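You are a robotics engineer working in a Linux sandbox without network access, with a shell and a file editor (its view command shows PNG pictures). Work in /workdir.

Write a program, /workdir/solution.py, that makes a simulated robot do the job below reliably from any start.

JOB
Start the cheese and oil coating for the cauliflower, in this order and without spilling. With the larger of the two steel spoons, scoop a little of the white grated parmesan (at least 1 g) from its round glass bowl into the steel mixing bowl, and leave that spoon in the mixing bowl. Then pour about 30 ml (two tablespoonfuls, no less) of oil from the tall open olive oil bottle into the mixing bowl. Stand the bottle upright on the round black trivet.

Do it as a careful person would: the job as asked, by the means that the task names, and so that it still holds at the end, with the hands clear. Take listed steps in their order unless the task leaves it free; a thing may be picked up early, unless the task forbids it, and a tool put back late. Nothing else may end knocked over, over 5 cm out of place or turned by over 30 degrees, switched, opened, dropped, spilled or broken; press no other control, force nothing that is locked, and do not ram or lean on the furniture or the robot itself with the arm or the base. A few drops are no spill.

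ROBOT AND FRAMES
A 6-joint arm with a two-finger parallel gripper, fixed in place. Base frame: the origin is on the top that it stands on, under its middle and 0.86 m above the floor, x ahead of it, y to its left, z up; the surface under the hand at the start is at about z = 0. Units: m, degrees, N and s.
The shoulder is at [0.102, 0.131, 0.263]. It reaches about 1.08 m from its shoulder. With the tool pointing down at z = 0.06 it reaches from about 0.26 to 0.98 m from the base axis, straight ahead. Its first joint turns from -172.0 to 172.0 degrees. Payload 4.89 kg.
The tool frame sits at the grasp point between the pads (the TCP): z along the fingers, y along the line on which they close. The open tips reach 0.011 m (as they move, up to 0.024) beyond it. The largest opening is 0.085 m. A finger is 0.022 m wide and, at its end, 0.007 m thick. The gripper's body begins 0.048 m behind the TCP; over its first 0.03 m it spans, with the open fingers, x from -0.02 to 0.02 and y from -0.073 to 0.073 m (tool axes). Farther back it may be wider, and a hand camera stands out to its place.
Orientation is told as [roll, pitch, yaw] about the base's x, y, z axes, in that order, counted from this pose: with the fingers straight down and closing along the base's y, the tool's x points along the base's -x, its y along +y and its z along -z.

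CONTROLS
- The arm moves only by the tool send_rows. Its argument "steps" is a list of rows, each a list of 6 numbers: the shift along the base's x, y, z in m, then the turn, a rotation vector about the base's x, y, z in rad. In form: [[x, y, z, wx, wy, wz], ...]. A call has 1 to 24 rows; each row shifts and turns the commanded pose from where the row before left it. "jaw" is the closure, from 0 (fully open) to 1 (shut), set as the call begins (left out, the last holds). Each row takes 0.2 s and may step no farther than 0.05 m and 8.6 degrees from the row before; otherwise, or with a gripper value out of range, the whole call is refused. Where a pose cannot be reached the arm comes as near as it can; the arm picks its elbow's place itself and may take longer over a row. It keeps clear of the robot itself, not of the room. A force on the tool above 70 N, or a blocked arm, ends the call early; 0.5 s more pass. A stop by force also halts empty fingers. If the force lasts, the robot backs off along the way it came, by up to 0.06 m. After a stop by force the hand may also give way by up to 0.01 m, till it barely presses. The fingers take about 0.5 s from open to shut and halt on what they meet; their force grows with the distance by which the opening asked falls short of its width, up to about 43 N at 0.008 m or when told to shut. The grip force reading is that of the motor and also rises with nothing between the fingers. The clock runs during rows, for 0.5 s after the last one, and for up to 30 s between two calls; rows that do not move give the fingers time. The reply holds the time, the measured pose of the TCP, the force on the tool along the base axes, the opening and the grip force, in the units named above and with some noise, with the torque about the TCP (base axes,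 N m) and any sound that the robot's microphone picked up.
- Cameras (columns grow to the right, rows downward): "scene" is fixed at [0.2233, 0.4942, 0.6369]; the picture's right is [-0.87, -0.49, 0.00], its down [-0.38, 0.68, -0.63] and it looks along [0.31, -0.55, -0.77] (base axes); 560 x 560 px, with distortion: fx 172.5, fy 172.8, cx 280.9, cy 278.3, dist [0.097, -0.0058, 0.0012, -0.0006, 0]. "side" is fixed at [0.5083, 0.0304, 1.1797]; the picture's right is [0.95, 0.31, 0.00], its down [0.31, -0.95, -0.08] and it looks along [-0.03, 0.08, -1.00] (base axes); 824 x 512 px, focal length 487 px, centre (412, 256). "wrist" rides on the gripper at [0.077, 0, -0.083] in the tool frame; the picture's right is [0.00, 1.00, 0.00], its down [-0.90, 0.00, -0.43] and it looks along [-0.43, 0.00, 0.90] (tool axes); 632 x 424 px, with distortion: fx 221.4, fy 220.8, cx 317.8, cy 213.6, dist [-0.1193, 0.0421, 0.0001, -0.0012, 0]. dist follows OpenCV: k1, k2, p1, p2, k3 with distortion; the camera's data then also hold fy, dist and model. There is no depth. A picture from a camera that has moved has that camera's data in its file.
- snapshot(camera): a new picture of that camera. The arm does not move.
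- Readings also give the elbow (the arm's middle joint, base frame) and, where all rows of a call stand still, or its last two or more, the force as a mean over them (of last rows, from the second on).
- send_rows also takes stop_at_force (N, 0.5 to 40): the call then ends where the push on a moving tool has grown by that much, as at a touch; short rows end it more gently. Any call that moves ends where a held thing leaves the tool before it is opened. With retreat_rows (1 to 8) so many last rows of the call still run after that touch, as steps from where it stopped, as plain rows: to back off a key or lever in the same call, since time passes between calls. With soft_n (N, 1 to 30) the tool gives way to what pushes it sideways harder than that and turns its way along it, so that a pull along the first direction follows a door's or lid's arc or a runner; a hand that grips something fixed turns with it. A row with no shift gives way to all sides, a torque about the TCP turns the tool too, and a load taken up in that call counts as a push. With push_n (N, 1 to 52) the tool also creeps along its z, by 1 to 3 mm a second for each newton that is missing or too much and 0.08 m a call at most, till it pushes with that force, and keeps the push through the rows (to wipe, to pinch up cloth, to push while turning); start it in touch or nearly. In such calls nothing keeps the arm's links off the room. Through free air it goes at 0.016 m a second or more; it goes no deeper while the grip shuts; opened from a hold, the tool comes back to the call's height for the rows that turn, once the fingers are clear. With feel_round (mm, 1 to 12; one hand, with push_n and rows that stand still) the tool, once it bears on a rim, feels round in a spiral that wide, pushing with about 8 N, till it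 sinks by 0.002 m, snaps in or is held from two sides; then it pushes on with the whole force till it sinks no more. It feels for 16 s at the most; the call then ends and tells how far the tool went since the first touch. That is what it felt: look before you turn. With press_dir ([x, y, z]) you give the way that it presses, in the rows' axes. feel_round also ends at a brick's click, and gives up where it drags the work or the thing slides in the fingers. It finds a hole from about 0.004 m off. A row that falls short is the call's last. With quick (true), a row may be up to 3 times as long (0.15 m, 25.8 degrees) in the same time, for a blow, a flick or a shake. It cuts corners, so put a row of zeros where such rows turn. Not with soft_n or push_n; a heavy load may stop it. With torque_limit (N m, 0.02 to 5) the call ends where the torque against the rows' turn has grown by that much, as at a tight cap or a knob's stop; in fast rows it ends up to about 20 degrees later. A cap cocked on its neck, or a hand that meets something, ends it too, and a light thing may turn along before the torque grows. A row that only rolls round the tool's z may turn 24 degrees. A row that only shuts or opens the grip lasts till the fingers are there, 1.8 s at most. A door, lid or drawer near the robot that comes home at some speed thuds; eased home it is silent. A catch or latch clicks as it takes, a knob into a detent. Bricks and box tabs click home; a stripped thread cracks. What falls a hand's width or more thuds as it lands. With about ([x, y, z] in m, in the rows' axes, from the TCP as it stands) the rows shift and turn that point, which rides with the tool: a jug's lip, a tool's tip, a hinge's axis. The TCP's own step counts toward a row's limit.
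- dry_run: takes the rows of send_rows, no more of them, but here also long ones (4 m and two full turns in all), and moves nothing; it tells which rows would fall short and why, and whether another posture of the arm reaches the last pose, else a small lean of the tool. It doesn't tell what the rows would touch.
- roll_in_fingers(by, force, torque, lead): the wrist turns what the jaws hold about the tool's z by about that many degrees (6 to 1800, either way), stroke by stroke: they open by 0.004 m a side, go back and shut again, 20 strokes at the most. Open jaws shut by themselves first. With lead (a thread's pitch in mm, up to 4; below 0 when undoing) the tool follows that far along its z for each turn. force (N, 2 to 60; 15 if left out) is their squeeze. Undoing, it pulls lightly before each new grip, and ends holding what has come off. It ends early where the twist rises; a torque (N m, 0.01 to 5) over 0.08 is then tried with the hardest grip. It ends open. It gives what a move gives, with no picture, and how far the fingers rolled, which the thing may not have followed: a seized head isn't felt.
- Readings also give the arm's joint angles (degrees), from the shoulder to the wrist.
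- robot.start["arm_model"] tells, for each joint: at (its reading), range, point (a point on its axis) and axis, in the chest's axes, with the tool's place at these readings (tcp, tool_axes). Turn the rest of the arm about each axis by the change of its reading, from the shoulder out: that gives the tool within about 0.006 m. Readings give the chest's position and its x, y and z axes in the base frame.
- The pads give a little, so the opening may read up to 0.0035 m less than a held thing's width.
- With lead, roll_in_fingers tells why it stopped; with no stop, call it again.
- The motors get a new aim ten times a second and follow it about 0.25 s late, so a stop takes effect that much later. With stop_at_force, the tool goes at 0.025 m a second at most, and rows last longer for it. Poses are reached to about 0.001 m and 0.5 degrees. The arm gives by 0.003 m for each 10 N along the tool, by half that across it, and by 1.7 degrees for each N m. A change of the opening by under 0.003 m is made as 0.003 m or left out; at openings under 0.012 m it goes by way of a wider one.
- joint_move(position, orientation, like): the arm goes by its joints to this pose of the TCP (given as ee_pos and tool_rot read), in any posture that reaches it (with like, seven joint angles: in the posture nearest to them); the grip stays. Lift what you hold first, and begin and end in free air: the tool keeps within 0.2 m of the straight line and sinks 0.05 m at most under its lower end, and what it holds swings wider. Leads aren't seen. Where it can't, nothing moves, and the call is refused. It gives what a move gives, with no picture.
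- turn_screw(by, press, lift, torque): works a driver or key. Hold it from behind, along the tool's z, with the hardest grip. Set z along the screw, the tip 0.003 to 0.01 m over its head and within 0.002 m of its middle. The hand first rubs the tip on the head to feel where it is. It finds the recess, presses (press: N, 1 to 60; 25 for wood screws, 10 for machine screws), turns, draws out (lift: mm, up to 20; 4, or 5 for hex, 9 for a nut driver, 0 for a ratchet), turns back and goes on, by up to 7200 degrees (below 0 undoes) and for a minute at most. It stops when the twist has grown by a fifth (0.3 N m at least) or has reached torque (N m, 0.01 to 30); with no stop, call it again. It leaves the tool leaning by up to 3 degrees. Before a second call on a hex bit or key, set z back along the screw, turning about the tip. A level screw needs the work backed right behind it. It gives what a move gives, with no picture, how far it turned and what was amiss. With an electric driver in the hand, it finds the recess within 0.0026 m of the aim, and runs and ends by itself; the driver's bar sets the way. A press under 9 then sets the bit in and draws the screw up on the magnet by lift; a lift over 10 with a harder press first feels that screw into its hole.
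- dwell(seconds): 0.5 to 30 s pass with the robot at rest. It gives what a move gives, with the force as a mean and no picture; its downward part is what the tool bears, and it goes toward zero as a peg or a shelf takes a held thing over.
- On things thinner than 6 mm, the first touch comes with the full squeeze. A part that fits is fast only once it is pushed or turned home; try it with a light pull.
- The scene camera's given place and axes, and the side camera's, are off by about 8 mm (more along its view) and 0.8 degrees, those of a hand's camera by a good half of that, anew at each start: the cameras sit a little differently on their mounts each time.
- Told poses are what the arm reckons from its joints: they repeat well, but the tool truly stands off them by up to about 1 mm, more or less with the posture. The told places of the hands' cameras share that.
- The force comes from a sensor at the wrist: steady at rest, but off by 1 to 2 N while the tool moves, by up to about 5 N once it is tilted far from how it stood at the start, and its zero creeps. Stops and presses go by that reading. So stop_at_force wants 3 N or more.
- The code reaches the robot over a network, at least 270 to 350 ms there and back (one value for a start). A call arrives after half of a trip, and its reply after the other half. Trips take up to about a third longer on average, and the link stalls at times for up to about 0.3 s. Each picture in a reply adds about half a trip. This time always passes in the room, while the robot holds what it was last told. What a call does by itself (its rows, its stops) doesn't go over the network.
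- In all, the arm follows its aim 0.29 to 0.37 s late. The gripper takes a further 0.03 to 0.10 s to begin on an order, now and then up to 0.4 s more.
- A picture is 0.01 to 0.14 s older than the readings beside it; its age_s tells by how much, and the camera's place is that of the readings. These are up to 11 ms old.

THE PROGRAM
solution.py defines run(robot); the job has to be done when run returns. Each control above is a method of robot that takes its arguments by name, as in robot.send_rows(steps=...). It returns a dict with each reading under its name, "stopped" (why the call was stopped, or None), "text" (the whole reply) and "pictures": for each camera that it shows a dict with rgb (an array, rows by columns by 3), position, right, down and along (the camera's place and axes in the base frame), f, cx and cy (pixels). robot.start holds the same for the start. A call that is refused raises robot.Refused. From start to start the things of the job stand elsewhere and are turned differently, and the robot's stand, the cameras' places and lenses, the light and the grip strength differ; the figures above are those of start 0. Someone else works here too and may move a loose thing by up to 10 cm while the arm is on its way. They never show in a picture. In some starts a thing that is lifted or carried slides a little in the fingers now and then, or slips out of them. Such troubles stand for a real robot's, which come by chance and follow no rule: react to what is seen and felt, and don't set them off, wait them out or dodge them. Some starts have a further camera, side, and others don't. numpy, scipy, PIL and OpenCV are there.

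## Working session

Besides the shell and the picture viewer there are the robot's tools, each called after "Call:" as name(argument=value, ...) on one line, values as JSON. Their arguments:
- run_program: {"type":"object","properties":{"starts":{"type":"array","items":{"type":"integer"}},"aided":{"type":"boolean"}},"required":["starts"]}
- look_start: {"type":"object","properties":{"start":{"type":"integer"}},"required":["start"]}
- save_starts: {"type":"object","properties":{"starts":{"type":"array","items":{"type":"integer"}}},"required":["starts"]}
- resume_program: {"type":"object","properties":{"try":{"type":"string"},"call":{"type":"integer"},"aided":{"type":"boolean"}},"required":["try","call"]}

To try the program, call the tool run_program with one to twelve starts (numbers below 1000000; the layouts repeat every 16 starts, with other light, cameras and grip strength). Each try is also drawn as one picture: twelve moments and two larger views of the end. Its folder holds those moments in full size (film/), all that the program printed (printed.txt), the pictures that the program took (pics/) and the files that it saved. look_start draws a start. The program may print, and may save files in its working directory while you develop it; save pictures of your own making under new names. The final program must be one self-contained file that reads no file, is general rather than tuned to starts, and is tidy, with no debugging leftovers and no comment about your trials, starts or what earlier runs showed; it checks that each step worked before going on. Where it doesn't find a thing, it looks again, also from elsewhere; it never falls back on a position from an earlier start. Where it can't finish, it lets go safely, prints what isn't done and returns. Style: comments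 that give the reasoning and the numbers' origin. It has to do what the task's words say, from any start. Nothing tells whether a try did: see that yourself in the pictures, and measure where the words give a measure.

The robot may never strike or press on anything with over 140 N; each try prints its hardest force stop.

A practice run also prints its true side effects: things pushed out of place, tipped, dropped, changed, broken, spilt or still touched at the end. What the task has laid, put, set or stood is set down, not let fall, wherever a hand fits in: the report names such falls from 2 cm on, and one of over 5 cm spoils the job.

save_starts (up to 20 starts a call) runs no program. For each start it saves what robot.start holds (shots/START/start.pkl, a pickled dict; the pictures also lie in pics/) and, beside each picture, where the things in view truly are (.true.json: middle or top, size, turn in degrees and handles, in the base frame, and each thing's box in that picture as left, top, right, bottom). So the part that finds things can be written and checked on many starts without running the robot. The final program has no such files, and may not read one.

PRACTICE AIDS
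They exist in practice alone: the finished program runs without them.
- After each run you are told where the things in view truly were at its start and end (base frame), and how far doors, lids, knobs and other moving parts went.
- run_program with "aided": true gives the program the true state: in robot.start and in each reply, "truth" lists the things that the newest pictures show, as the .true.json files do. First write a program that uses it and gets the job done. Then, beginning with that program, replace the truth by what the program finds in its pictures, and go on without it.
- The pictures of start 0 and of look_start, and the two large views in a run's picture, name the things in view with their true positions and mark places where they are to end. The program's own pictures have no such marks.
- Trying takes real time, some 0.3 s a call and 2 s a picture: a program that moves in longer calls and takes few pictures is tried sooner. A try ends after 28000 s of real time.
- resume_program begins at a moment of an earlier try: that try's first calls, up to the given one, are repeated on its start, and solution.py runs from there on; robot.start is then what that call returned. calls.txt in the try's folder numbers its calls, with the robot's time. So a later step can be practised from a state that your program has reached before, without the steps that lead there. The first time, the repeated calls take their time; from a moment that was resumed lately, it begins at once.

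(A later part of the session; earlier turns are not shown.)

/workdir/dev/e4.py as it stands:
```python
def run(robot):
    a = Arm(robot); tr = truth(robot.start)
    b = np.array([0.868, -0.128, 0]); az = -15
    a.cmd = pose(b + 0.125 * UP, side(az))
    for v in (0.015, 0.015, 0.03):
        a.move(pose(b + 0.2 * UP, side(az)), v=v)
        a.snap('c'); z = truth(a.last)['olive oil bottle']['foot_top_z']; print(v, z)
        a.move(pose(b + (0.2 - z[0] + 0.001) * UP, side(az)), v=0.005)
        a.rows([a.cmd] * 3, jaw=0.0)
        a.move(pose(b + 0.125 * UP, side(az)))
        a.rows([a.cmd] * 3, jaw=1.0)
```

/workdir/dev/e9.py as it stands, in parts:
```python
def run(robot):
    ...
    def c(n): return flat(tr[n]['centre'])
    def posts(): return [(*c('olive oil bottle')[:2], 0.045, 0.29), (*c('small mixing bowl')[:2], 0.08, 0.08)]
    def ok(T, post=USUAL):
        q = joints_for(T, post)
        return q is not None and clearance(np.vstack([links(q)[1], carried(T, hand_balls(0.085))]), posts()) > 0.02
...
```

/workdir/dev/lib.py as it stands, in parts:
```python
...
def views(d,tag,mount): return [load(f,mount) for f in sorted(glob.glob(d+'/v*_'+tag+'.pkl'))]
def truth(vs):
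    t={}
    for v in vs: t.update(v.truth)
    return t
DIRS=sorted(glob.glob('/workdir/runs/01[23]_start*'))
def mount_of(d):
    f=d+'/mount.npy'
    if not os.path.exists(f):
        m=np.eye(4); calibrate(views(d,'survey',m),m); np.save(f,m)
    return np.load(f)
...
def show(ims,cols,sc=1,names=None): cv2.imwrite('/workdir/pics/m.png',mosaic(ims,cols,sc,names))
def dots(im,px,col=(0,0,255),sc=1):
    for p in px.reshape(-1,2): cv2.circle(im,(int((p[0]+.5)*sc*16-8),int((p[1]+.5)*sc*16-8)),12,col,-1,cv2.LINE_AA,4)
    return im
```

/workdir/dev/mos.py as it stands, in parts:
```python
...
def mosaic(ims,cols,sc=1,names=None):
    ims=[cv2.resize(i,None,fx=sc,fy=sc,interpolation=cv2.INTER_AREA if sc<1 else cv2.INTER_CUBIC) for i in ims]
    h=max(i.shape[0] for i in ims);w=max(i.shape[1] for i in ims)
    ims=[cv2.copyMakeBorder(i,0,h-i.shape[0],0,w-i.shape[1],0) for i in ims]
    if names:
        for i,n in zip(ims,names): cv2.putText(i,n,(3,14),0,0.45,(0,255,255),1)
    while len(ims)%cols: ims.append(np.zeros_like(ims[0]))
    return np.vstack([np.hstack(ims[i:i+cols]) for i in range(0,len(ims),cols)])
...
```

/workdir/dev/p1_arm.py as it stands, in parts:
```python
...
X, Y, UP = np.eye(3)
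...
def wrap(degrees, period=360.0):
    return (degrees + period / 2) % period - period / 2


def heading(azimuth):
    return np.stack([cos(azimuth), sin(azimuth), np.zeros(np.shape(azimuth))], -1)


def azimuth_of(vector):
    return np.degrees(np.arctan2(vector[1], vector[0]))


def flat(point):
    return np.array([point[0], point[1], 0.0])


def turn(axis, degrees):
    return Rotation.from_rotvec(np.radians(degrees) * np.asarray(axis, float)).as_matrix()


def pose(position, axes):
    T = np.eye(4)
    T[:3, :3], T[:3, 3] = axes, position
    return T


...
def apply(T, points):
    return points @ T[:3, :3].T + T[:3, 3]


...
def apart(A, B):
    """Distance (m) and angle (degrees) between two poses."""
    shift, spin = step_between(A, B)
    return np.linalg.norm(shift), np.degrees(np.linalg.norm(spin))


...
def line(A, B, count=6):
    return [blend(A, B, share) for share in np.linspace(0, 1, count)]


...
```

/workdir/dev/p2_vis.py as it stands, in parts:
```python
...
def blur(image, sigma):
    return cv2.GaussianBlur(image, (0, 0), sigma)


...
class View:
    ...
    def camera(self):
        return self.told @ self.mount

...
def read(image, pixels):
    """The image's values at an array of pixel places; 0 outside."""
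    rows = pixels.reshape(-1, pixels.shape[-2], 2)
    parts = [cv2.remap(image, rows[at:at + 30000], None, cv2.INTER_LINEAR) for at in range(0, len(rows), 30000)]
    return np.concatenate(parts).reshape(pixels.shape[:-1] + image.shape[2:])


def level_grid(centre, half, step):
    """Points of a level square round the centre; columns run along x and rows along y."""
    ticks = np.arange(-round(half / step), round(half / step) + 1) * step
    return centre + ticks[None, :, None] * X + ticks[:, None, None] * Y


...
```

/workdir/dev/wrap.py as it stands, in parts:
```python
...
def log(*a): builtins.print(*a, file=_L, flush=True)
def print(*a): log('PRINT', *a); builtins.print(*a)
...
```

View /workdir/pics/m.png

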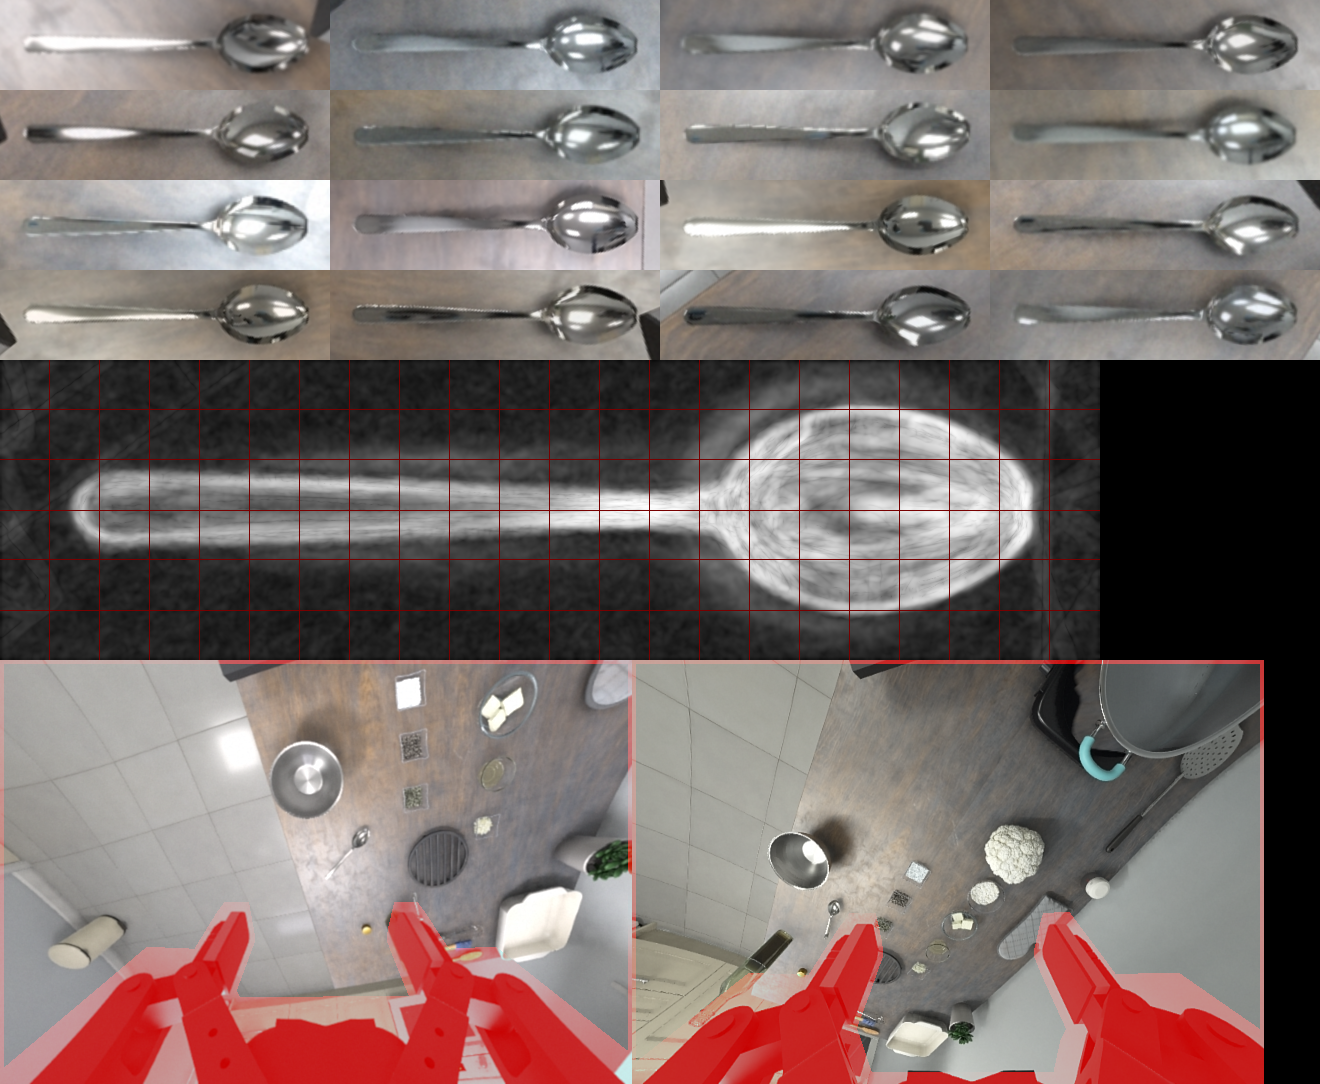

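```bash
cd /workdir/dev; cat >> p2_vis.py <<'E'


# ---------------------------------------------------------------- outlines

def strokes(points, length):
    """A polyline cut into even strokes of about that length: an array [stroke, end, xyz]."""
    way = np.concatenate([[0], np.cumsum(np.linalg.norm(np.diff(points, axis=0), axis=1))])
    marks = np.linspace(0, way[-1], max(2, round(way[-1] / length) + 1))
    points = np.column_stack([np.interp(marks, way, column) for column in points.T])
    return np.stack([points[:-1], points[1:]], 1)


def ring(radius, height):
    return strokes(radius * heading(np.linspace(0, 360, 91)) + height * UP, radius / 10)


# Sizes and shapes of the things, measured in close pictures.
BOWL_RADIUS, BOWL_HEIGHT = 0.080, 0.078
GLASS_RADIUS, GLASS_HEIGHT, HEAP_RADIUS, HEAP_HEIGHT = 0.053, 0.044, 0.038, 0.022
TRIVET_RADIUS, TRIVET_HEIGHT = 0.090, 0.018
CAULIFLOWER_RADIUS, CAULIFLOWER_HEIGHT = 0.08, 0.11
# The large spoon as it lies: place from its middle toward the tip, half width, height of the edge.
SPOON_EDGE = np.array([[-95, 0, 2], [-93, 4, 2], [-86, 6.4, 2], [-50, 5.4, 4], [-20, 4, 9], [10, 2.6, 15],
                       [30, 2.5, 15], [34, 6, 13], [40, 12, 12], [50, 17.5, 11], [62, 19.5, 11],
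                       [74, 18, 11], [86, 12, 12], [93, 5, 12], [95, 0, 12]]) / 1000
SPOON = strokes(np.vstack([SPOON_EDGE, SPOON_EDGE[-2::-1] * [1, -1, 1]]), 0.004)
SPOON_TIP = SPOON_EDGE[-1]
TEASPOON = 0.74 * SPOON
FAINT = 0.03                                  # slope of the log brightness per pixel that wood grain reaches


def edge_match(view, outline):
    """For each stroke, how well an edge of the picture runs along it (-1 to 1), and whether it is seen."""
    ends = view.pixels(outline)
    middle, along = ends.mean(-2), ends[..., 1, :] - ends[..., 0, :]
    along /= np.linalg.norm(along, axis=-1, keepdims=True) + 1e-6
    slope = read(view.slopes, middle)
    across = slope[..., 0] * along[..., 1] - slope[..., 1] * along[..., 0]
    lengthwise = (slope * along).sum(-1)
    return (np.abs(across) - np.abs(lengthwise)) / (np.hypot(across, lengthwise) + 2 * FAINT), read(view.free, middle)


def outline_score(views, outline):
    """Mean edge match of outlines [..., stroke, end, xyz], which may be given as a function of the view."""
    total = seen = 0
    for view in views:
        match, free = edge_match(view, outline(view) if callable(outline) else outline)
        total, seen = total + (match * free).mean(-1), seen + free.mean(-1)
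    return total / np.maximum(seen, 0.6)      # a mostly hidden outline proves little


def climb(score, start, steps, rounds=9):
    """The parameters near start with the best score. The score takes many parameter rows at once.

    Each round tries a cloud of rows and shrinks it, so that near false peaks are passed over.
    """
    random = np.random.default_rng(0)
    best, spread = np.array(start, float), np.array(steps, float)
    for _ in range(rounds):
        rows = best + spread * np.vstack([np.zeros(len(best)), random.normal(size=(40 * len(best), len(best)))])
        scores = score(rows)
        best, spread = rows[np.argmax(scores)], 0.68 * spread
    return best, scores.max()


def poses_of(rows):
    """Poses for rows of x, y, z, azimuth, pitch (tip down) and roll; missing columns are 0."""
    rows = np.column_stack([np.atleast_2d(rows), np.zeros((len(np.atleast_2d(rows)), 6 - np.shape(rows)[-1]))])
    T = np.tile(np.eye(4), (len(rows), 1, 1))
    T[:, :3, :3], T[:, :3, 3] = Rotation.from_euler('ZYX', rows[:, 3:], degrees=True).as_matrix(), rows[:, :3]
    return T


def placed(poses, outline):
    return np.einsum('nij,sej->nsei', poses[:, :3, :3], outline) + poses[:, None, None, :3, 3]


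def from_above(views, grid, measure):
    """Mean over the views of measure(view, pixels) on a level grid. Near, steep views count most."""
    total = weight = 0
    for view in views:
        pixels, offset = view.pixels(grid), view.camera[:3, 3] - grid
        sharpness = offset[..., 2] / (offset * offset).sum(-1)        # pixels per metre, but for a factor
        share = read(view.free, pixels) * sharpness ** 2 * (np.hypot(offset[..., 0], offset[..., 1]) < 2 * offset[..., 2])
        total, weight = total + share * measure(view, pixels), weight + share
    return total / np.maximum(weight, 1e-6), weight > 1e-6


def edge_direction(view, pixels):
    """Edges as complex numbers with twice their angle, so that dark-to-light equals light-to-dark."""
    down, right = np.gradient(blur(read(view.grey, pixels), 0.8))
    slope = right + 1j * down
    return slope ** 2 / (np.abs(slope) ** 2 + FAINT ** 2)


def outline_map(edges, outline, step):
    """How well the edge directions fit the outline with its origin at each cell."""
    middle, along = outline.mean(1)[:, :2] / step, outline[:, 1] - outline[:, 0]
    half = int(np.abs(middle).max()) + 1
    kernel = np.zeros((2 * half + 1,) * 2, complex)
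    columns, rows = np.round(middle).astype(int).T + half
    np.add.at(kernel, (rows, columns), -np.exp(2j * np.arctan2(along[:, 1], along[:, 0])) / len(outline))
    return sum(cv2.filter2D(part(edges).astype(np.float32), -1, part(kernel), borderType=cv2.BORDER_CONSTANT)
               for part in (np.real, np.imag))


def band_mean(image, inner, outer, step):
    """Mean of the image between two radii round each cell."""
    radius = np.linalg.norm(level_grid(np.zeros(3), outer, step), axis=2)
    kernel = ((radius >= inner) & (radius <= outer)).astype(np.float32)
    return cv2.filter2D(image.astype(np.float32), -1, kernel / kernel.sum(), borderType=cv2.BORDER_REPLICATE)


def peaks(scores, count, spacing):
    """Row and column of the highest cells that lie at least spacing cells apart."""
    scores = scores.astype(np.float32)
    for _ in range(count):
        column, row = cv2.minMaxLoc(scores)[3]
        yield row, column
        cv2.circle(scores, (column, row), int(spacing), -1e9, -1)


def grid_step(half):
    return float(np.clip(half / 200, 0.001, 0.0025))      # about a pixel, in close and far views


# ---------------------------------------------------------------- finding the things
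# Each finder searches a square round a centre and returns the thing's place and a score.

def refine_ring(views, centre, outline):
    found, score = climb(lambda rows: outline_score(views, outline + np.insert(rows, 2, 0, 1)[:, None, None]),
                         centre[:2], [0.002, 0.002], 6)
    return flat(found), score


def find_bowl(views, centre, half):
    step, rim = grid_step(half), ring(BOWL_RADIUS, BOWL_HEIGHT)
    grid = level_grid(flat(centre) + BOWL_HEIGHT * UP, half + BOWL_RADIUS, step)
    scores = outline_map(from_above(views, grid, edge_direction)[0], rim, step)
    return max((refine_ring(views, grid[cell], rim) for cell in peaks(scores, 3, 0.03 / step)), key=lambda hit: hit[1])


def find_trivet(views, centre, half):
    """A ring whose inside is filled with parallel ribs."""
    step, rim = grid_step(half), ring(TRIVET_RADIUS - 0.001, TRIVET_HEIGHT - 0.002)
    grid = level_grid(flat(centre) + (TRIVET_HEIGHT - 0.002) * UP, half + TRIVET_RADIUS, step)
    edges = from_above(views, grid, edge_direction)[0]
    ribs = np.hypot(*(band_mean(part(edges), 0, 0.07, step) for part in (np.real, np.imag)))
    cell = next(peaks(outline_map(edges, rim, step) + np.minimum(ribs, 0.4), 1, 1))
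    place, score = refine_ring(views, grid[cell], rim)
    return place, score * min(1, ribs[cell] / 0.2)


def whiteness(view, pixels):
    """1 for white food, 0 for what is less than half as bright in its weakest colour."""
    weakest = read(view.rgb, pixels).min(-1)
    return np.clip(weakest / max(np.percentile(view.rgb.min(2), 99.5), 170) / 0.3 - 0.5 / 0.3, 0, 1)


def find_parmesan(views, centre, half):
    """A round white heap inside a glass rim. Salt, butter and timer are smaller or lack the rim."""
    step, rim = grid_step(half), ring(GLASS_RADIUS - 0.001, GLASS_HEIGHT)
    grid = level_grid(flat(centre) + HEAP_HEIGHT * UP, half + GLASS_RADIUS, step)
    white = from_above(views, grid, whiteness)[0]
    heap = band_mean(white, 0.6 * HEAP_RADIUS, 0.9 * HEAP_RADIUS, step) - band_mean(white, 1.15 * HEAP_RADIUS, 0.055, step)
    hits = []
    for cell in peaks(heap, 4, 0.04 / step):
        place, score = refine_ring(views, grid[cell], np.vstack([rim, ring(HEAP_RADIUS, HEAP_HEIGHT)]))
        hits.append((place, score * heap[cell]))
    return max(hits, key=lambda hit: hit[1])


def find_cauliflower(views, centre, half):
    step = 0.004
    grid = level_grid(flat(centre) + 0.6 * CAULIFLOWER_HEIGHT * UP, half, step)
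    white = from_above(views, grid, whiteness)[0]
    scores = band_mean(white, 0, 0.065, step) - band_mean(white, 0.085, 0.11, step)
    cell = next(peaks(scores, 1, 1))
    return flat(grid[cell]), scores[cell]


def find_spoon(views, centre, half):
    """The large spoon lying on the table, as a pose. Where the teaspoon's outline fits better, it is that one."""
    step = grid_step(half)
    grid = level_grid(flat(centre) + 0.009 * UP, half + 0.095, step)
    edges = from_above(views, grid, edge_direction)[0]
    edges = blur(edges.real, 0.002 / step) + 1j * blur(edges.imag, 0.002 / step)
    best, azimuths = np.full(edges.shape, -1.0), np.zeros(edges.shape)
    for azimuth in range(0, 360, 4):
        scores = outline_map(edges, SPOON @ turn(UP, azimuth).T, step)
        azimuths[scores > best] = azimuth
        best = np.maximum(best, scores)
    hits = []
    for cell in peaks(best, 8, 0.03 / step):
        row, score = climb(lambda rows: outline_score(views, placed(poses_of(rows), SPOON)),
                           [*grid[cell][:2], 0, azimuths[cell]], [0.003, 0.003, 0, 2], 7)
        hits.append((poses_of(row)[0], score))
    return sorted(hits, key=lambda hit: -hit[1])
E
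cat > t5.py <<'E'
from lib import *
for d in DIRS:
    m=mount_of(d); vs=views(d,'survey',m); tr=truth(vs); C=np.array([.6,-.1,0]); out=d[-3:]; t0=time.time()
    for n,f,tag in (('small mixing bowl',find_bowl,'small'),('trivet',find_trivet,'trivet'),('parmesan bowl',find_parmesan,'parmesan')):
        p,s=f(vs,C,.75); p2,s2=f(views(d,tag,m),p,.12); g=flat(tr[n]['centre'])
        out+=' | %s %5.1f %.2f  %4.1f %.2f'%(n[:4],np.linalg.norm(p-g)*1000,s,np.linalg.norm(p2-g)*1000,s2)
    p,s=find_cauliflower(vs,p,.3); out+=' | cau %.0f %.2f'%(np.linalg.norm(p-flat(tr['cauliflower']['centre']))*1000,s)
    g=tr['spoon']
    for vv,c,h in ((vs,C,.75),(views(d,'spoon',m)[1:],g['centre'],.12)):
        H=find_spoon(vv,c,h); e=[np.linalg.norm(T[:3,3]-flat(g['centre'])) for T,s in H]
        o=[s for (T,s),x in zip(H,e) if x>.05]
        out+=' | sp %.1f %.1f %.2f (%.2f)'%(e[0]*1000,wrap(azimuth_of(H[0][0][:3,0])-g['yaw']),H[0][1],max(o+[0]))
    print(out,'%.0fs'%(time.time()-t0),flush=True)
E
python3 t5.py
```

```text
100 | smal   3.5 0.56   0.5 0.55 | triv   2.2 0.52   2.7 0.48 | parm   3.4 0.39   1.4 0.40 | cau 13 0.90 | sp 820.3 133.0 0.58 (0.58) | sp 2.3 -0.5 0.39 (0.25) 10s
101 | smal   3.4 0.59   1.3 0.57 | triv   1.1 0.53   1.7 0.50 | parm   2.0 0.41   0.8 0.42 | cau 12 0.83 | sp 735.4 -16.1 0.56 (0.56) | sp 1.3 0.0 0.41 (0.29) 10s
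102 | smal   4.3 0.59   0.4 0.58 | triv   0.9 0.52   1.5 0.47 | parm   1.4 0.40   1.3 0.41 | cau 11 0.83 | sp 790.4 -143.8 0.57 (0.57) | sp 7.6 -1.0 0.37 (0.36) 9s
103 | smal   2.9 0.57   0.9 0.58 | triv   1.5 0.55   3.3 0.47 | parm   1.7 0.35   0.2 0.44 | cau 11 0.60 | sp 515.8 -49.6 0.56 (0.56) | sp 1.7 -0.0 0.39 (0.39) 9s
104 | smal   3.7 0.51   0.9 0.58 | triv   3.1 0.59   3.4 0.48 | parm   0.9 0.39   1.3 0.44 | cau 15 0.73 | sp 581.3 -140.5 0.50 (0.50) | sp 2.4 -0.7 0.40 (0.38) 10s
105 | smal   2.6 0.58   0.2 0.58 | triv   2.1 0.53   3.1 0.45 | parm   1.7 0.33   0.6 0.43 | cau 9 0.64 | sp 571.2 -82.8 0.59 (0.59) | sp 5.3 0.5 0.39 (0.34) 9s
106 | smal   1.5 0.55   1.1 0.59 | triv   2.2 0.57   2.5 0.48 | parm   2.2 0.32   1.0 0.44 | cau 9 0.60 | sp 704.5 -162.4 0.56 (0.56) | sp 1.4 0.9 0.38 (0.26) 9s
107 | smal   3.7 0.56   1.1 0.56 | triv   2.0 0.49   2.1 0.44 | parm   1.3 0.33   0.9 0.42 | cau 11 0.62 | sp 559.4 165.6 0.45 (0.45) | sp 0.1 0.5 0.43 (0.37) 9s
108 | smal   3.8 0.57   0.2 0.53 | triv   0.9 0.51   1.5 0.47 | parm   0.8 0.35   0.6 0.46 | cau 7 0.89 | sp 704.2 118.9 0.57 (0.57) | sp 2.3 -0.4 0.40 (0.36) 9s
109 | smal   2.6 0.58   1.0 0.59 | triv   1.5 0.58   1.6 0.54 | parm   1.6 0.35   0.4 0.43 | cau 12 0.60 | sp 550.0 -3.6 0.55 (0.55) | sp 2.2 0.1 0.44 (0.34) 9s
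110 | smal   3.3 0.56   0.2 0.58 | triv   2.4 0.56   2.2 0.57 | parm   1.3 0.35   0.9 0.42 | cau 13 0.57 | sp 638.6 82.7 0.48 (0.48) | sp 0.6 -0.2 0.44 (0.39) 9s
111 | smal   2.5 0.59   0.5 0.57 | triv   2.5 0.53   1.5 0.49 | parm   2.8 0.44   0.4 0.42 | cau 13 0.86 | sp 765.7 -127.1 0.56 (0.56) | sp 157.1 -33.9 0.45 (0.45) 9s
112 | smal   4.2 0.56   1.0 0.57 | triv   1.0 0.58   2.3 0.53 | parm   2.0 0.45   0.1 0.43 | cau 12 0.82 | sp 763.0 -91.3 0.57 (0.57) | sp 1.5 1.3 0.40 (0.39) 9s
113 | smal   3.3 0.57   1.6 0.60 | triv   0.5 0.55   1.6 0.53 | parm   2.4 0.34   0.8 0.44 | cau 9 0.58 | sp 557.1 107.2 0.53 (0.53) | sp 0.6 -0.1 0.44 (0.28) 9s
114 | smal   2.9 0.62   0.6 0.63 | triv   1.6 0.56   1.6 0.52 | parm   1.0 0.36   1.7 0.45 | cau 8 0.60 | sp 613.0 -137.3 0.60 (0.60) | sp 2.3 -0.3 0.45 (0.23) 9s
115 | smal   4.1 0.54   0.6 0.59 | triv   1.6 0.57   2.0 0.46 | parm   1.0 0.42   0.4 0.45 | cau 13 0.71 | sp 542.6 -147.8 0.51 (0.51) | sp 0.4 1.0 0.37 (0.24) 9s
```

```bash
cd /workdir/dev; python3 - <<'E'
s=open('p2_vis.py').read()
s=s.replace("""TEASPOON = 0.74 * SPOON
""","""# Bare table is expected 13 mm beside the spoon and in line with it; ribs and long edges fail that.
ROUND_SPOON = np.vstack([strokes(SPOON_EDGE[2:-2] * [1, side, 1] + side * 0.013 * Y, 0.008) for side in (-1, 1)]
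                        + [strokes(np.array([[0.105, side, 0], [0.135, side, 0]]) * [end, 0.004, 1], 0.008)
                           for side in (-1, 1) for end in (-1, 1)])
""")
i=s.index("def find_spoon")
s=s[:i]+'''def spoon_score(views, poses):
    """The worse of handle and bowl counts most, for many things have a long edge or a round one."""
    handle, bowl = (outline_score(views, placed(poses, SPOON[part])) for part in
                    (SPOON[:, 0, 0] < 0.03, SPOON[:, 0, 0] >= 0.03))
    return (handle + bowl + np.minimum(handle, bowl)) / 3 - np.maximum(outline_score(views, placed(poses, ROUND_SPOON)), 0)


def find_spoon(views, centre, half):
    """The large spoon lying on the table, as a pose."""
    step = grid_step(half)
    grid = level_grid(flat(centre) + 0.009 * UP, half + 0.095, step)
    edges = from_above(views, grid, edge_direction)[0]
    edges = blur(edges.real, 0.002 / step) + 1j * blur(edges.imag, 0.002 / step)
    best, azimuths = np.full(edges.shape, -1.0), np.zeros(edges.shape)
    for azimuth in range(0, 360, 4):
        outline, around = (outline_map(edges, part @ turn(UP, azimuth).T, step) for part in (SPOON, ROUND_SPOON))
        scores = outline - np.maximum(around, 0)
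        azimuths[scores > best] = azimuth
        best = np.maximum(best, scores)
    hits = []
    for cell in peaks(best, 8, 0.03 / step):
        row, score = climb(lambda rows: spoon_score(views, poses_of(rows)),
                           [*grid[cell][:2], 0, azimuths[cell]], [0.003, 0.003, 0, 2], 7)
        hits.append((poses_of(row)[0], score))
    return sorted(hits, key=lambda hit: -hit[1])
'''
open('p2_vis.py','w').write(s)
E
cat > t6.py <<'E'
from lib import *
for d in DIRS:
    m=mount_of(d); vs=views(d,'survey',m); tr=truth(vs); C=np.array([.6,-.1,0]); out=d[-3:]; t0=time.time()
    g=tr['spoon']
    for vv,c,h in ((vs,C,.75),(views(d,'spoon',m)[:1],g['centre'],.12),(views(d,'spoon',m)[1:],g['centre'],.12)):
        H=find_spoon(vv,c,h); e=[np.linalg.norm(T[:3,3]-flat(g['centre'])) for T,s in H]
        o=[(s,T) for (T,s),x in zip(H,e) if x>.05]
        near=min(tr,key=lambda n:np.linalg.norm(flat(tr[n]['centre'])-o[0][1][:3,3]))
        out+=' | %5.1f %5.1f %.2f (%.2f %-10s)'%(e[0]*1000,wrap(azimuth_of(H[0][0][:3,0])-g['yaw']),H[0][1],o[0][0],near[:10])
    print(out,'%.0fs'%(time.time()-t0),flush=True)
E
python3 t6.py
```

```text
100 | 895.9 148.2 0.37 (0.37 cauliflowe) |   2.3  -0.2 0.37 (0.19 trivet    ) |   6.0  -0.1 0.37 (0.12 spoon     ) 15s
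101 | 1005.4 164.6 0.34 (0.34 cauliflowe) |   2.3   0.5 0.41 (0.19 trivet    ) |   2.3   0.3 0.40 (0.15 spoon     ) 16s
102 | 775.0 -147.7 0.30 (0.30 olive oil ) |   2.5   0.3 0.31 (0.19 trivet    ) |   8.1  -1.1 0.32 (0.15 trivet    ) 16s
103 | 1373.2 -21.9 0.29 (0.29 steel pot ) |   2.3  -0.1 0.42 (0.24 olive oil ) |   8.8   1.4 0.32 (0.24 olive oil ) 16s
104 | 1300.4 -54.0 0.30 (0.30 steel pot ) |   2.7   2.0 0.30 (0.28 olive oil ) |   1.4   1.6 0.37 (0.21 trivet    ) 16s
105 |   4.7  -1.1 0.32 (0.28 steel pot ) |   1.5  -0.7 0.40 (0.24 small mixi) |   3.7   0.9 0.36 (0.23 trivet    ) 15s
106 | 1020.6 -39.0 0.26 (0.26 hot plate ) |   0.9  -0.6 0.40 (0.16 spoon     ) |   2.9   2.4 0.32 (0.15 spoon     ) 15s
107 | 1275.3   1.6 0.28 (0.28 steel pot ) |   1.4   0.9 0.42 (0.19 trivet    ) |   0.4   0.7 0.40 (0.21 small mixi) 15s
108 | 967.1 102.6 0.37 (0.37 cauliflowe) |   1.7  -1.4 0.38 (0.14 trivet    ) |   2.0  -0.2 0.38 (0.21 trivet    ) 15s
109 | 786.0 -171.6 0.36 (0.36 olive oil ) |   1.8   0.2 0.41 (0.20 trivet    ) |   2.1  -0.1 0.40 (0.20 trivet    ) 16s
110 | 1322.6 -81.9 0.29 (0.29 steel pot ) |   1.1  -1.3 0.37 (0.17 trivet    ) |   2.3  -2.3 0.39 (0.16 trivet    ) 15s
111 | 878.0 -109.7 0.41 (0.41 cauliflowe) |   1.6  -0.2 0.46 (0.18 trivet    ) |   0.8  -0.6 0.37 (0.22 trivet    ) 15s
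112 | 756.5 -95.9 0.32 (0.32 olive oil ) |   0.4  -1.3 0.33 (0.20 trivet    ) |   1.1   1.2 0.33 (0.19 trivet    ) 16s
113 |   1.5   0.1 0.44 (0.32 olive oil ) |   1.1  -0.4 0.39 (0.23 trivet    ) |   4.0  -0.6 0.33 (0.16 spoon     ) 15s
114 | 1312.0 -43.4 0.33 (0.33 steel pot ) |   4.2  -0.4 0.40 (0.24 spoon     ) |   2.2  -0.1 0.40 (0.20 spoon     ) 14s
115 | 1323.4 114.4 0.32 (0.32 steel pot ) |   1.2  -0.8 0.34 (0.26 olive oil ) |   7.1  -0.6 0.32 (0.15 spoon     ) 14s
```

```bash
cd /workdir/dev; cat > t7.py <<'E'
from lib import *
ims=[]
for d in [DIRS[0],DIRS[10]]:
    m=mount_of(d); vs=views(d,'survey',m); tr=truth(vs); C=np.array([.6,-.1,0]); step=.0025
    grid=level_grid(C+.009*UP,.845,step)
    im=np.stack([from_above(vs,grid,lambda v,p:read(v.rgb,p)[...,k])[0] for k in (2,1,0)],-1).astype(np.uint8).copy()
    e=from_above(vs,grid,edge_direction)[0]
    h=cv2.cvtColor(np.stack([(np.angle(e)+np.pi)/2/np.pi*179,np.full(e.shape,255),np.abs(e)*255],-1).astype(np.uint8),cv2.COLOR_HSV2BGR)
    for T,s in find_spoon(vs,C,.75):
        px=(placed(T[None],SPOON)[...,0,:2]-grid[0,0,:2])/step; dots(im,px); cv2.putText(im,'%.2f'%s,tuple(px[0,0].astype(int)),0,.4,(0,255,255))
    ims+=[im,h]
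show(ims,2,1.1)
E
python3 t7.py
```

```text
(no output)
```

View /workdir/pics/m.png

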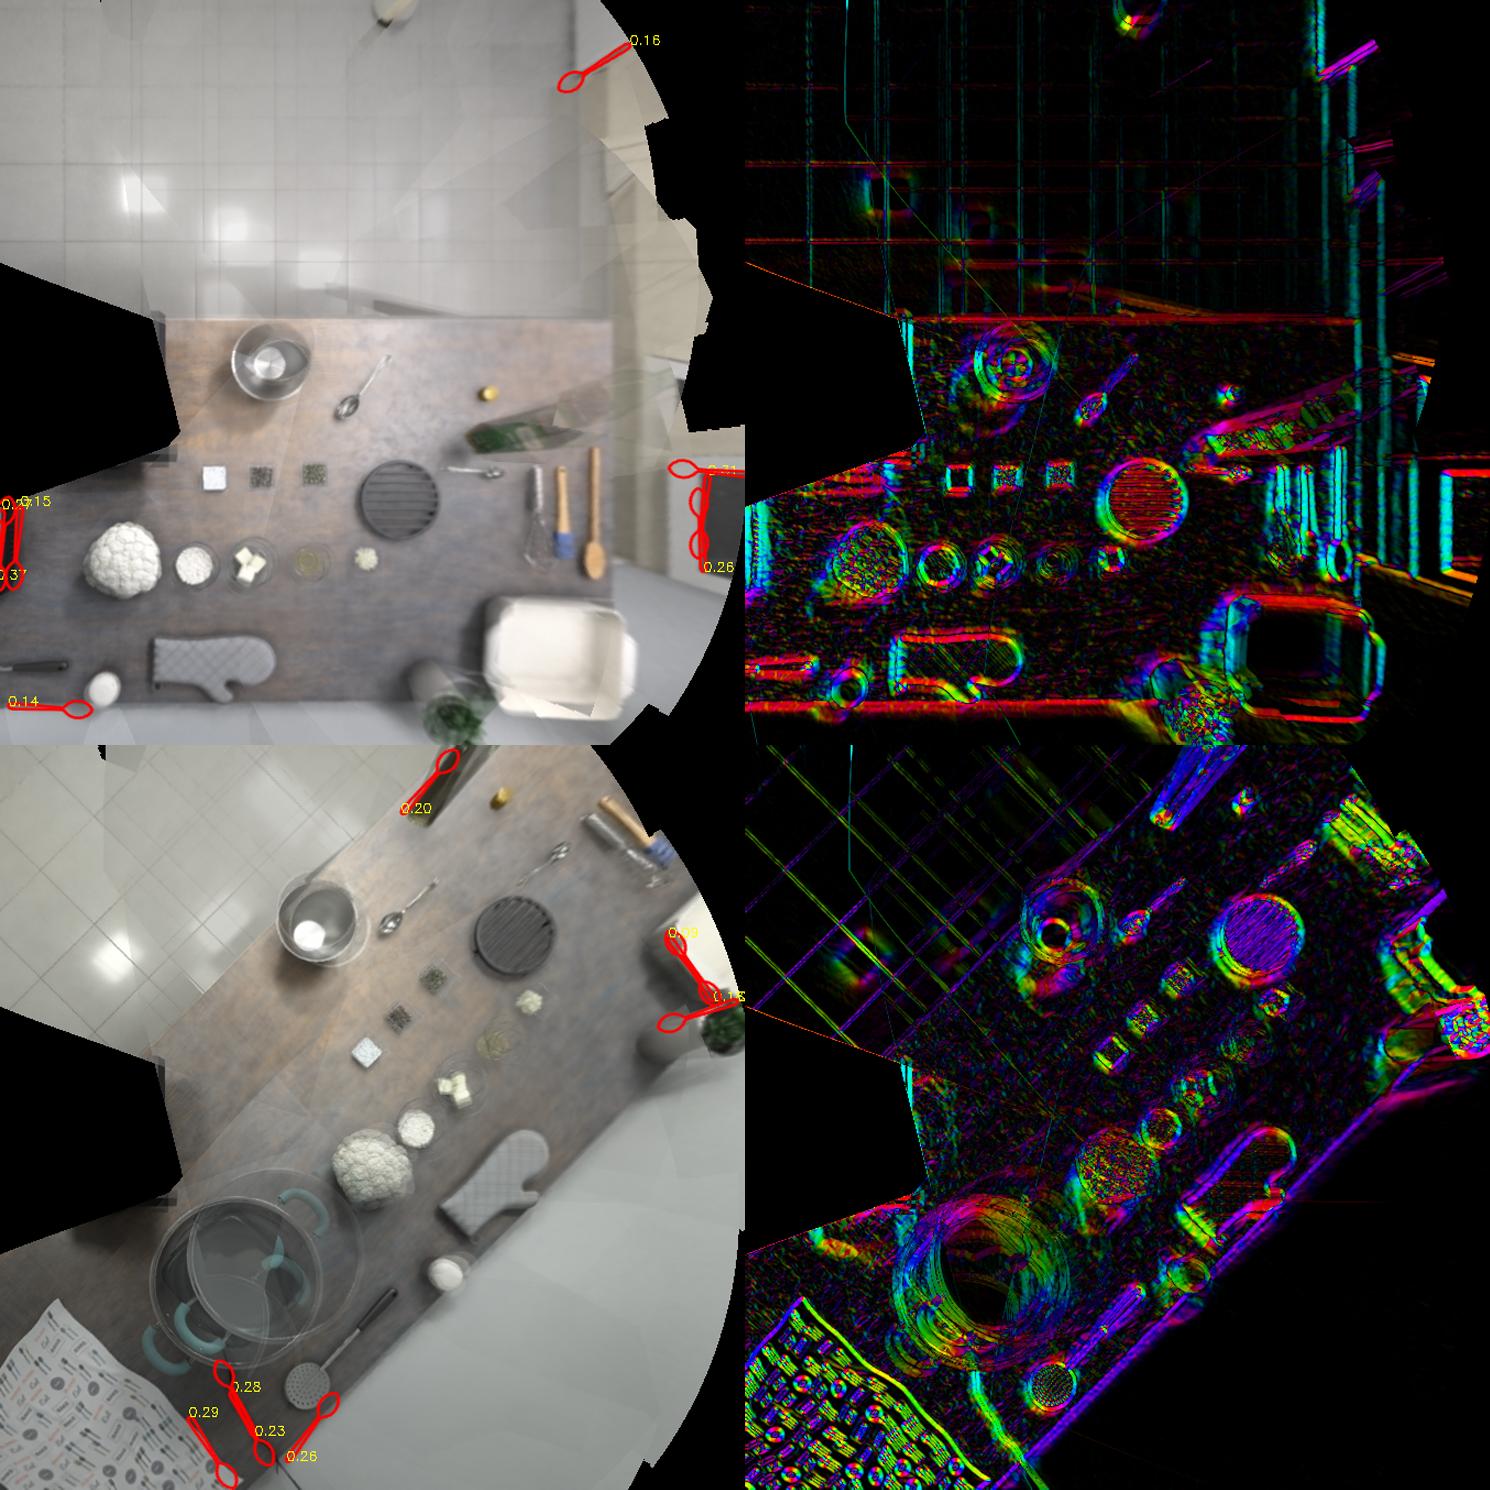

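```bash
cd /workdir/dev; python3 - <<'E'
s=open('p2_vis.py').read()
i=s.index("def find_spoon")
s=s[:i]+'''def stands_out(view, pixels, step):
    """1 where the picture differs from the median colour round it: on small things, not along big edges."""
    colour = (read(np.log(view.rgb + 10), pixels) * 45).astype(np.uint8)
    usual = cv2.medianBlur(colour, 2 * round(0.035 / step) + 1)
    return np.tanh(np.abs(colour - usual.astype(np.float32)).max(-1) / 45 / 0.2)


def area_map(image, points, step):
    """Mean of the image over these points, with their origin at each cell."""
    cells = np.round(points[:, 1::-1] / step).astype(int)
    half = np.abs(cells).max()
    kernel = np.zeros((2 * half + 1,) * 2, np.float32)
    np.add.at(kernel, tuple(cells.T + half), 1 / len(cells))
    return cv2.filter2D(image.astype(np.float32), -1, kernel, borderType=cv2.BORDER_CONSTANT)


def find_spoon(views, centre, half):
    """The large spoon lying on the table, as a pose."""
    step = max(grid_step(half), 0.002)
    grid = level_grid(flat(centre) + 0.009 * UP, half + 0.095, step)
    marks, seen = from_above(views, grid, lambda view, pixels: stands_out(view, pixels, step))
    marks[~seen] = 0.5
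    cells = level_grid(np.zeros(3), 0.13, 0.001).reshape(-1, 3)
    outside = np.abs(cells[:, 1]) - np.interp(cells[:, 0], *SPOON_EDGE.T[:2])
    outside = np.hypot(np.maximum(outside, 0), np.maximum(np.abs(cells[:, 0]) - SPOON_TIP[0], 0))
    parts = [cells[(outside == 0) & (cells[:, 0] < 0.03)], cells[(outside == 0) & (cells[:, 0] > 0.03)],
             cells[(outside > 0.007) & (outside < 0.02)]]
    best, azimuths = np.full(marks.shape, -1.0), np.zeros(marks.shape)
    for azimuth in range(0, 360, 4):
        handle, bowl, around = (area_map(marks, part @ turn(UP, azimuth).T, step) for part in parts)
        scores = (handle + bowl + np.minimum(handle, bowl)) / 3 - 1.5 * around
        azimuths[scores > best] = azimuth
        best = np.maximum(best, scores)
    hits = []
    for cell in peaks(best, 4, 0.03 / step):
        row, score = climb(lambda rows: spoon_score(views, poses_of(rows)),
                           [*grid[cell][:2], 0, azimuths[cell]], [0.003, 0.003, 0, 2], 7)
        hits.append((poses_of(row)[0], score + best[cell], best[cell]))
    return sorted(hits, key=lambda hit: -hit[1])
'''
open('p2_vis.py','w').write(s)
E
cat > t6.py <<'E'
from lib import *
for d in DIRS:
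    m=mount_of(d); vs=views(d,'survey',m); tr=truth(vs); C=np.array([.6,-.1,0]); out=d[-3:]; t0=time.time()
    g=tr['spoon']
    for vv,c,h in ((vs,C,.75),(views(d,'spoon',m)[:1],g['centre'],.12),(views(d,'spoon',m)[1:],g['centre'],.12)):
        H=find_spoon(vv,c,h); e=[np.linalg.norm(T[:3,3]-flat(g['centre'])) for T,s,_ in H]
        o=[(s,T,a) for (T,s,a),x in zip(H,e) if x>.05]+[(0,np.eye(4),0)]
        near=min(tr,key=lambda n:np.linalg.norm(flat(tr[n]['centre'])-o[0][1][:3,3]))
        out+=' | %5.1f %5.1f %.2f/%.2f (%.2f/%.2f %-10s)'%(e[0]*1000,wrap(azimuth_of(H[0][0][:3,0])-g['yaw']),H[0][1],H[0][2],o[0][0],o[0][2],near[:10])
    print(out,'%.0fs'%(time.time()-t0),flush=True)
E
python3 t6.py
```

```text
100 |   2.1  -0.9 0.72/0.37 (0.65/0.41 cauliflowe) |   2.3  -0.4 0.76/0.39 (0.36/0.29 trivet    ) |   2.2  -1.0 0.71/0.36 (0.21/0.18 small mixi) 8s
101 | 995.5  -3.4 0.80/0.43 (0.80/0.43 cauliflowe) |   2.2   0.5 0.92/0.51 (0.34/0.26 trivet    ) |   2.5   0.3 0.83/0.43 (0.28/0.23 seasoning ) 9s
102 | 894.4  38.5 0.73/0.48 (0.73/0.48 cauliflowe) |   2.4   0.3 0.85/0.54 (0.35/0.23 trivet    ) |   0.9   1.5 0.80/0.46 (0.28/0.17 small mixi) 9s
103 |   2.8  -0.7 0.56/0.30 (0.39/0.29 steel pot ) |   2.1  -0.2 0.93/0.51 (0.28/0.22 trivet    ) |   1.2   0.1 0.80/0.42 (0.42/0.30 small mixi) 10s
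104 | 1176.8  39.4 0.44/0.27 (0.44/0.27 hot plate ) |   2.5   1.5 0.79/0.49 (0.47/0.32 spoon     ) |   1.3   1.6 0.80/0.43 (0.48/0.30 trivet    ) 9s
105 |   4.3  -1.1 0.72/0.40 (0.55/0.29 steel pot ) |   1.3  -0.7 0.87/0.48 (0.34/0.32 small mixi) |   3.6   0.8 0.77/0.41 (0.28/0.17 spoon     ) 9s
106 |   3.4   0.4 0.63/0.38 (0.38/0.24 dial      ) |   0.8  -0.7 0.95/0.56 (0.27/0.19 trivet    ) |   6.2   1.8 0.83/0.50 (0.18/0.16 spoon     ) 10s
107 |   1.9   3.1 0.50/0.30 (0.41/0.30 steel pot ) |   1.5   0.9 0.98/0.56 (0.40/0.22 spoon     ) |   0.2   0.7 0.93/0.53 (0.37/0.20 spoon     ) 10s
108 | 970.3 -55.9 0.80/0.46 (0.80/0.46 cauliflowe) |   1.6  -1.4 0.83/0.45 (0.38/0.19 trivet    ) |   1.9  -0.3 0.74/0.36 (0.41/0.28 spoon     ) 9s
109 |   3.5   0.4 0.67/0.34 (0.42/0.28 olive oil ) |   1.9   0.3 0.95/0.54 (0.32/0.24 trivet    ) |   2.3   0.1 0.85/0.44 (0.35/0.35 spoon     ) 9s
110 |  14.1  -5.2 0.64/0.45 (0.47/0.29 dial      ) |   5.1  -4.1 0.76/0.46 (0.48/0.33 small mixi) |   2.4  -2.3 0.82/0.43 (0.30/0.20 small mixi) 9s
111 | 886.9 -107.8 0.70/0.38 (0.70/0.38 cauliflowe) |   1.8  -0.0 0.89/0.43 (0.34/0.19 small mixi) |   5.1   0.7 0.68/0.35 (0.20/0.20 small mixi) 9s
112 | 944.9  84.3 0.75/0.47 (0.75/0.47 cauliflowe) |   0.6  -1.4 0.76/0.43 (0.42/0.29 olive oil ) |   1.2   1.3 0.68/0.35 (0.28/0.22 olive oil ) 9s
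113 |   1.5  -0.1 0.90/0.47 (0.50/0.28 olive oil ) |   2.2  -0.0 0.88/0.48 (0.31/0.22 trivet    ) |   4.6  -0.6 0.78/0.41 (0.31/0.31 spoon     ) 9s
114 |   2.1  -1.5 0.60/0.29 (0.48/0.26 steel pot ) |   3.0  -2.3 0.92/0.52 (0.55/0.31 spoon     ) |   2.3  -0.1 0.87/0.47 (0.30/0.19 small mixi) 9s
115 | 1058.6 124.1 0.44/0.29 (0.44/0.29 steel pot ) |   1.5  -0.9 0.82/0.48 (0.34/0.22 trivet    ) |   5.4  -0.6 0.66/0.39 (0.29/0.18 small mixi) 9s
```

```bash
cd /workdir/dev; cat > t6.py <<'E'
from lib import *
ims=[]
for d in DIRS:
    m=mount_of(d); vs=sum([views(d,k,m) for k in ('survey','small','parmesan','trivet')],[]); tr=truth(vs); C=np.array([.6,-.1,0]); out=d[-3:]; t0=time.time()
    g=tr['spoon']
    H=find_spoon(vs,C,.75); e=[np.linalg.norm(T[:3,3]-flat(g['centre'])) for T,s,_ in H]
    o=[(s,T,a) for (T,s,a),x in zip(H,e) if x>.05]; ok=[(s,a) for (T,s,a),x in zip(H,e) if x<.05]
    print(out,np.round(ok[:1],2),np.round(o[0][0],2),o[0][1][:3,3],'%.0fs'%(time.time()-t0),flush=True)
    T=o[0][1]; G=apply(T,level_grid(.009*UP,.17,.001)[80:-80])
    im=np.stack([from_above(vs,G,lambda v,p:read(v.rgb,p)[...,k])[0] for k in (2,1,0)],-1).astype(np.uint8).copy()
    dots(im,(SPOON[:,0,:2]+[.17,.09])/.001); ims.append(im)
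show(ims,4,1)
E
python3 t6.py
```

```text
100 [[0.68 0.35]] 0.65 [-0.238   0.2997  0.    ] 8s
101 [[0.69 0.37]] 0.8 [-0.2396  0.2994  0.    ] 7s
102 [[0.63 0.34]] 0.73 [-0.2421  0.3036  0.    ] 7s
103 [] 0.39 [0.3075 0.6778 0.    ] 7s
104 [[0.44 0.29]] 0.4 [0.1055 0.6253 0.    ] 8s
105 [[0.65 0.37]] 0.55 [0.2525 0.6751 0.    ] 7s
106 [[0.66 0.4 ]] 0.43 [ 0.8701 -0.5918  0.    ] 8s
107 [] 0.56 [0.2877 0.6411 0.    ] 7s
108 [[0.7  0.38]] 0.8 [-0.2436  0.2986  0.    ] 7s
109 [[0.72 0.4 ]] 0.42 [ 0.8689 -0.5899  0.    ] 7s
110 [] 0.56 [0.3316 0.6121 0.    ] 7s
111 [[0.63 0.34]] 0.7 [-0.24    0.3018  0.    ] 7s
112 [] 0.75 [-0.2388  0.3046  0.    ] 7s
113 [[0.83 0.43]] 0.49 [ 0.6558 -0.4817  0.    ] 7s
114 [[0.56 0.27]] 0.48 [0.2617 0.6788 0.    ] 7s
115 [] 0.4 [0.4591 0.6552 0.    ] 7s
```

View /workdir/pics/m.png

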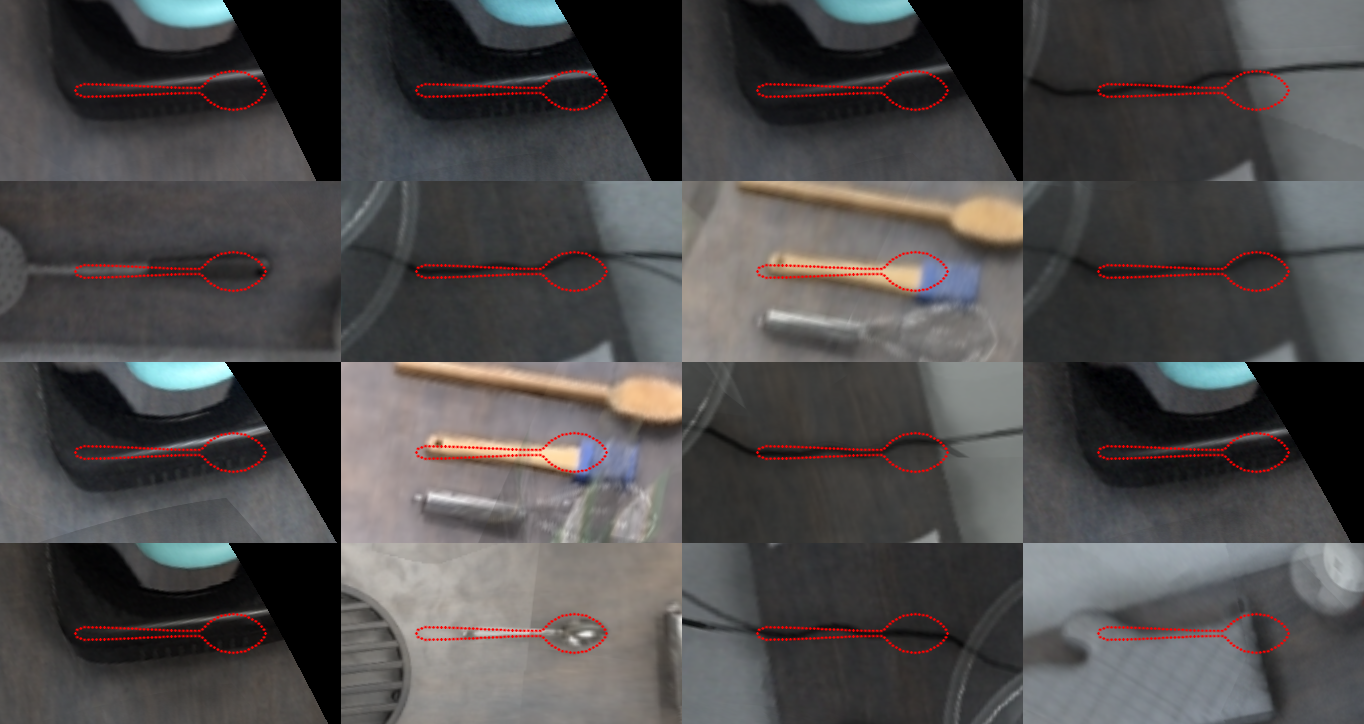

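```bash
cd /workdir/dev; cat > t8.py <<'E'
from lib import *
ims=[];acc=[]
U=np.arange(-.05,.05,.00025); Z=np.arange(.31,-.01,-.00025)
for d in DIRS:
    m=mount_of(d); vs=views(d,'level',m)
    if d[-3:] in('110','114'): print({k:(t['centre'],t['size']) for k,t in truth(views(d,'survey',m)).items() if t['foot_top_z'][1]>.045})
    v=vs[-1]; t=v.truth['olive oil bottle']; c=flat(t['centre']); az=azimuth_of(v.tool[:3,2])
    P=c+U[None,:,None]*heading(az-90)+Z[:,None,None]*UP
    im=read(v.rgb,v.pixels(P)); ims.append(im[:,:,::-1].astype(np.uint8))
    g=blur(read(v.grey,v.pixels(P)),2); acc.append(np.hypot(*np.gradient(g)))
    print(d[-3:],len(vs),v.camera[:3,3]-c,wrap(az-t['yaw']))
a=np.mean([np.tanh(x/.02) for x in acc],0); a=cv2.cvtColor((a/a.max()*255).astype(np.uint8),cv2.COLOR_GRAY2BGR)
for z in np.arange(0,.301,.02): cv2.line(a,(0,int((.31-z)/.00025)),(400,int((.31-z)/.00025)),(0,0,120)); cv2.putText(a,'%d'%round(z*1000),(0,int((.31-z)/.00025)),0,.4,(0,255,255))
for s in np.arange(-.04,.041,.01): cv2.line(a,(int((s+.05)/.00025),0),(int((s+.05)/.00025),1280),(0,0,120))
top=mosaic(ims,8,.5)
cv2.imwrite('/workdir/pics/m.png',np.hstack([top[:1280],a[:1280]]))
E
python3 t8.py
```

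```text
100 2 [-0.1793  0.1244  0.2392] 90.0
101 2 [-0.2068 -0.0575  0.2338] -0.10004359497827409
102 2 [-0.2035  0.0568  0.2372] 89.80001011190751
103 2 [-0.0624  0.2025  0.238 ] -179.9
104 2 [-0.1938  0.0857  0.2359] 89.99998478846851
105 2 [-0.1817  0.1194  0.2394] 89.89999999999998
106 2 [-0.1889  0.103   0.2341] -90.0
107 2 [-0.185   0.0988  0.2381] 0.30000000000001137
108 2 [-0.211   0.0527  0.2352] 89.89998309144607
109 2 [-0.1542  0.1455  0.2327] 0.09999122632262925Traceback (most recent call last):
  File "/workdir/dev/t8.py", line 6, in <module>
    if d[-3:] in('110','114'): print({k:(t['centre'],t['size']) for k,t in truth(views(d,'survey',m)).items() if t['foot_top_z'][1]>.045})
                                                                                                                 ~^^^^^^^^^^^^^^
KeyError: 'foot_top_z'
```

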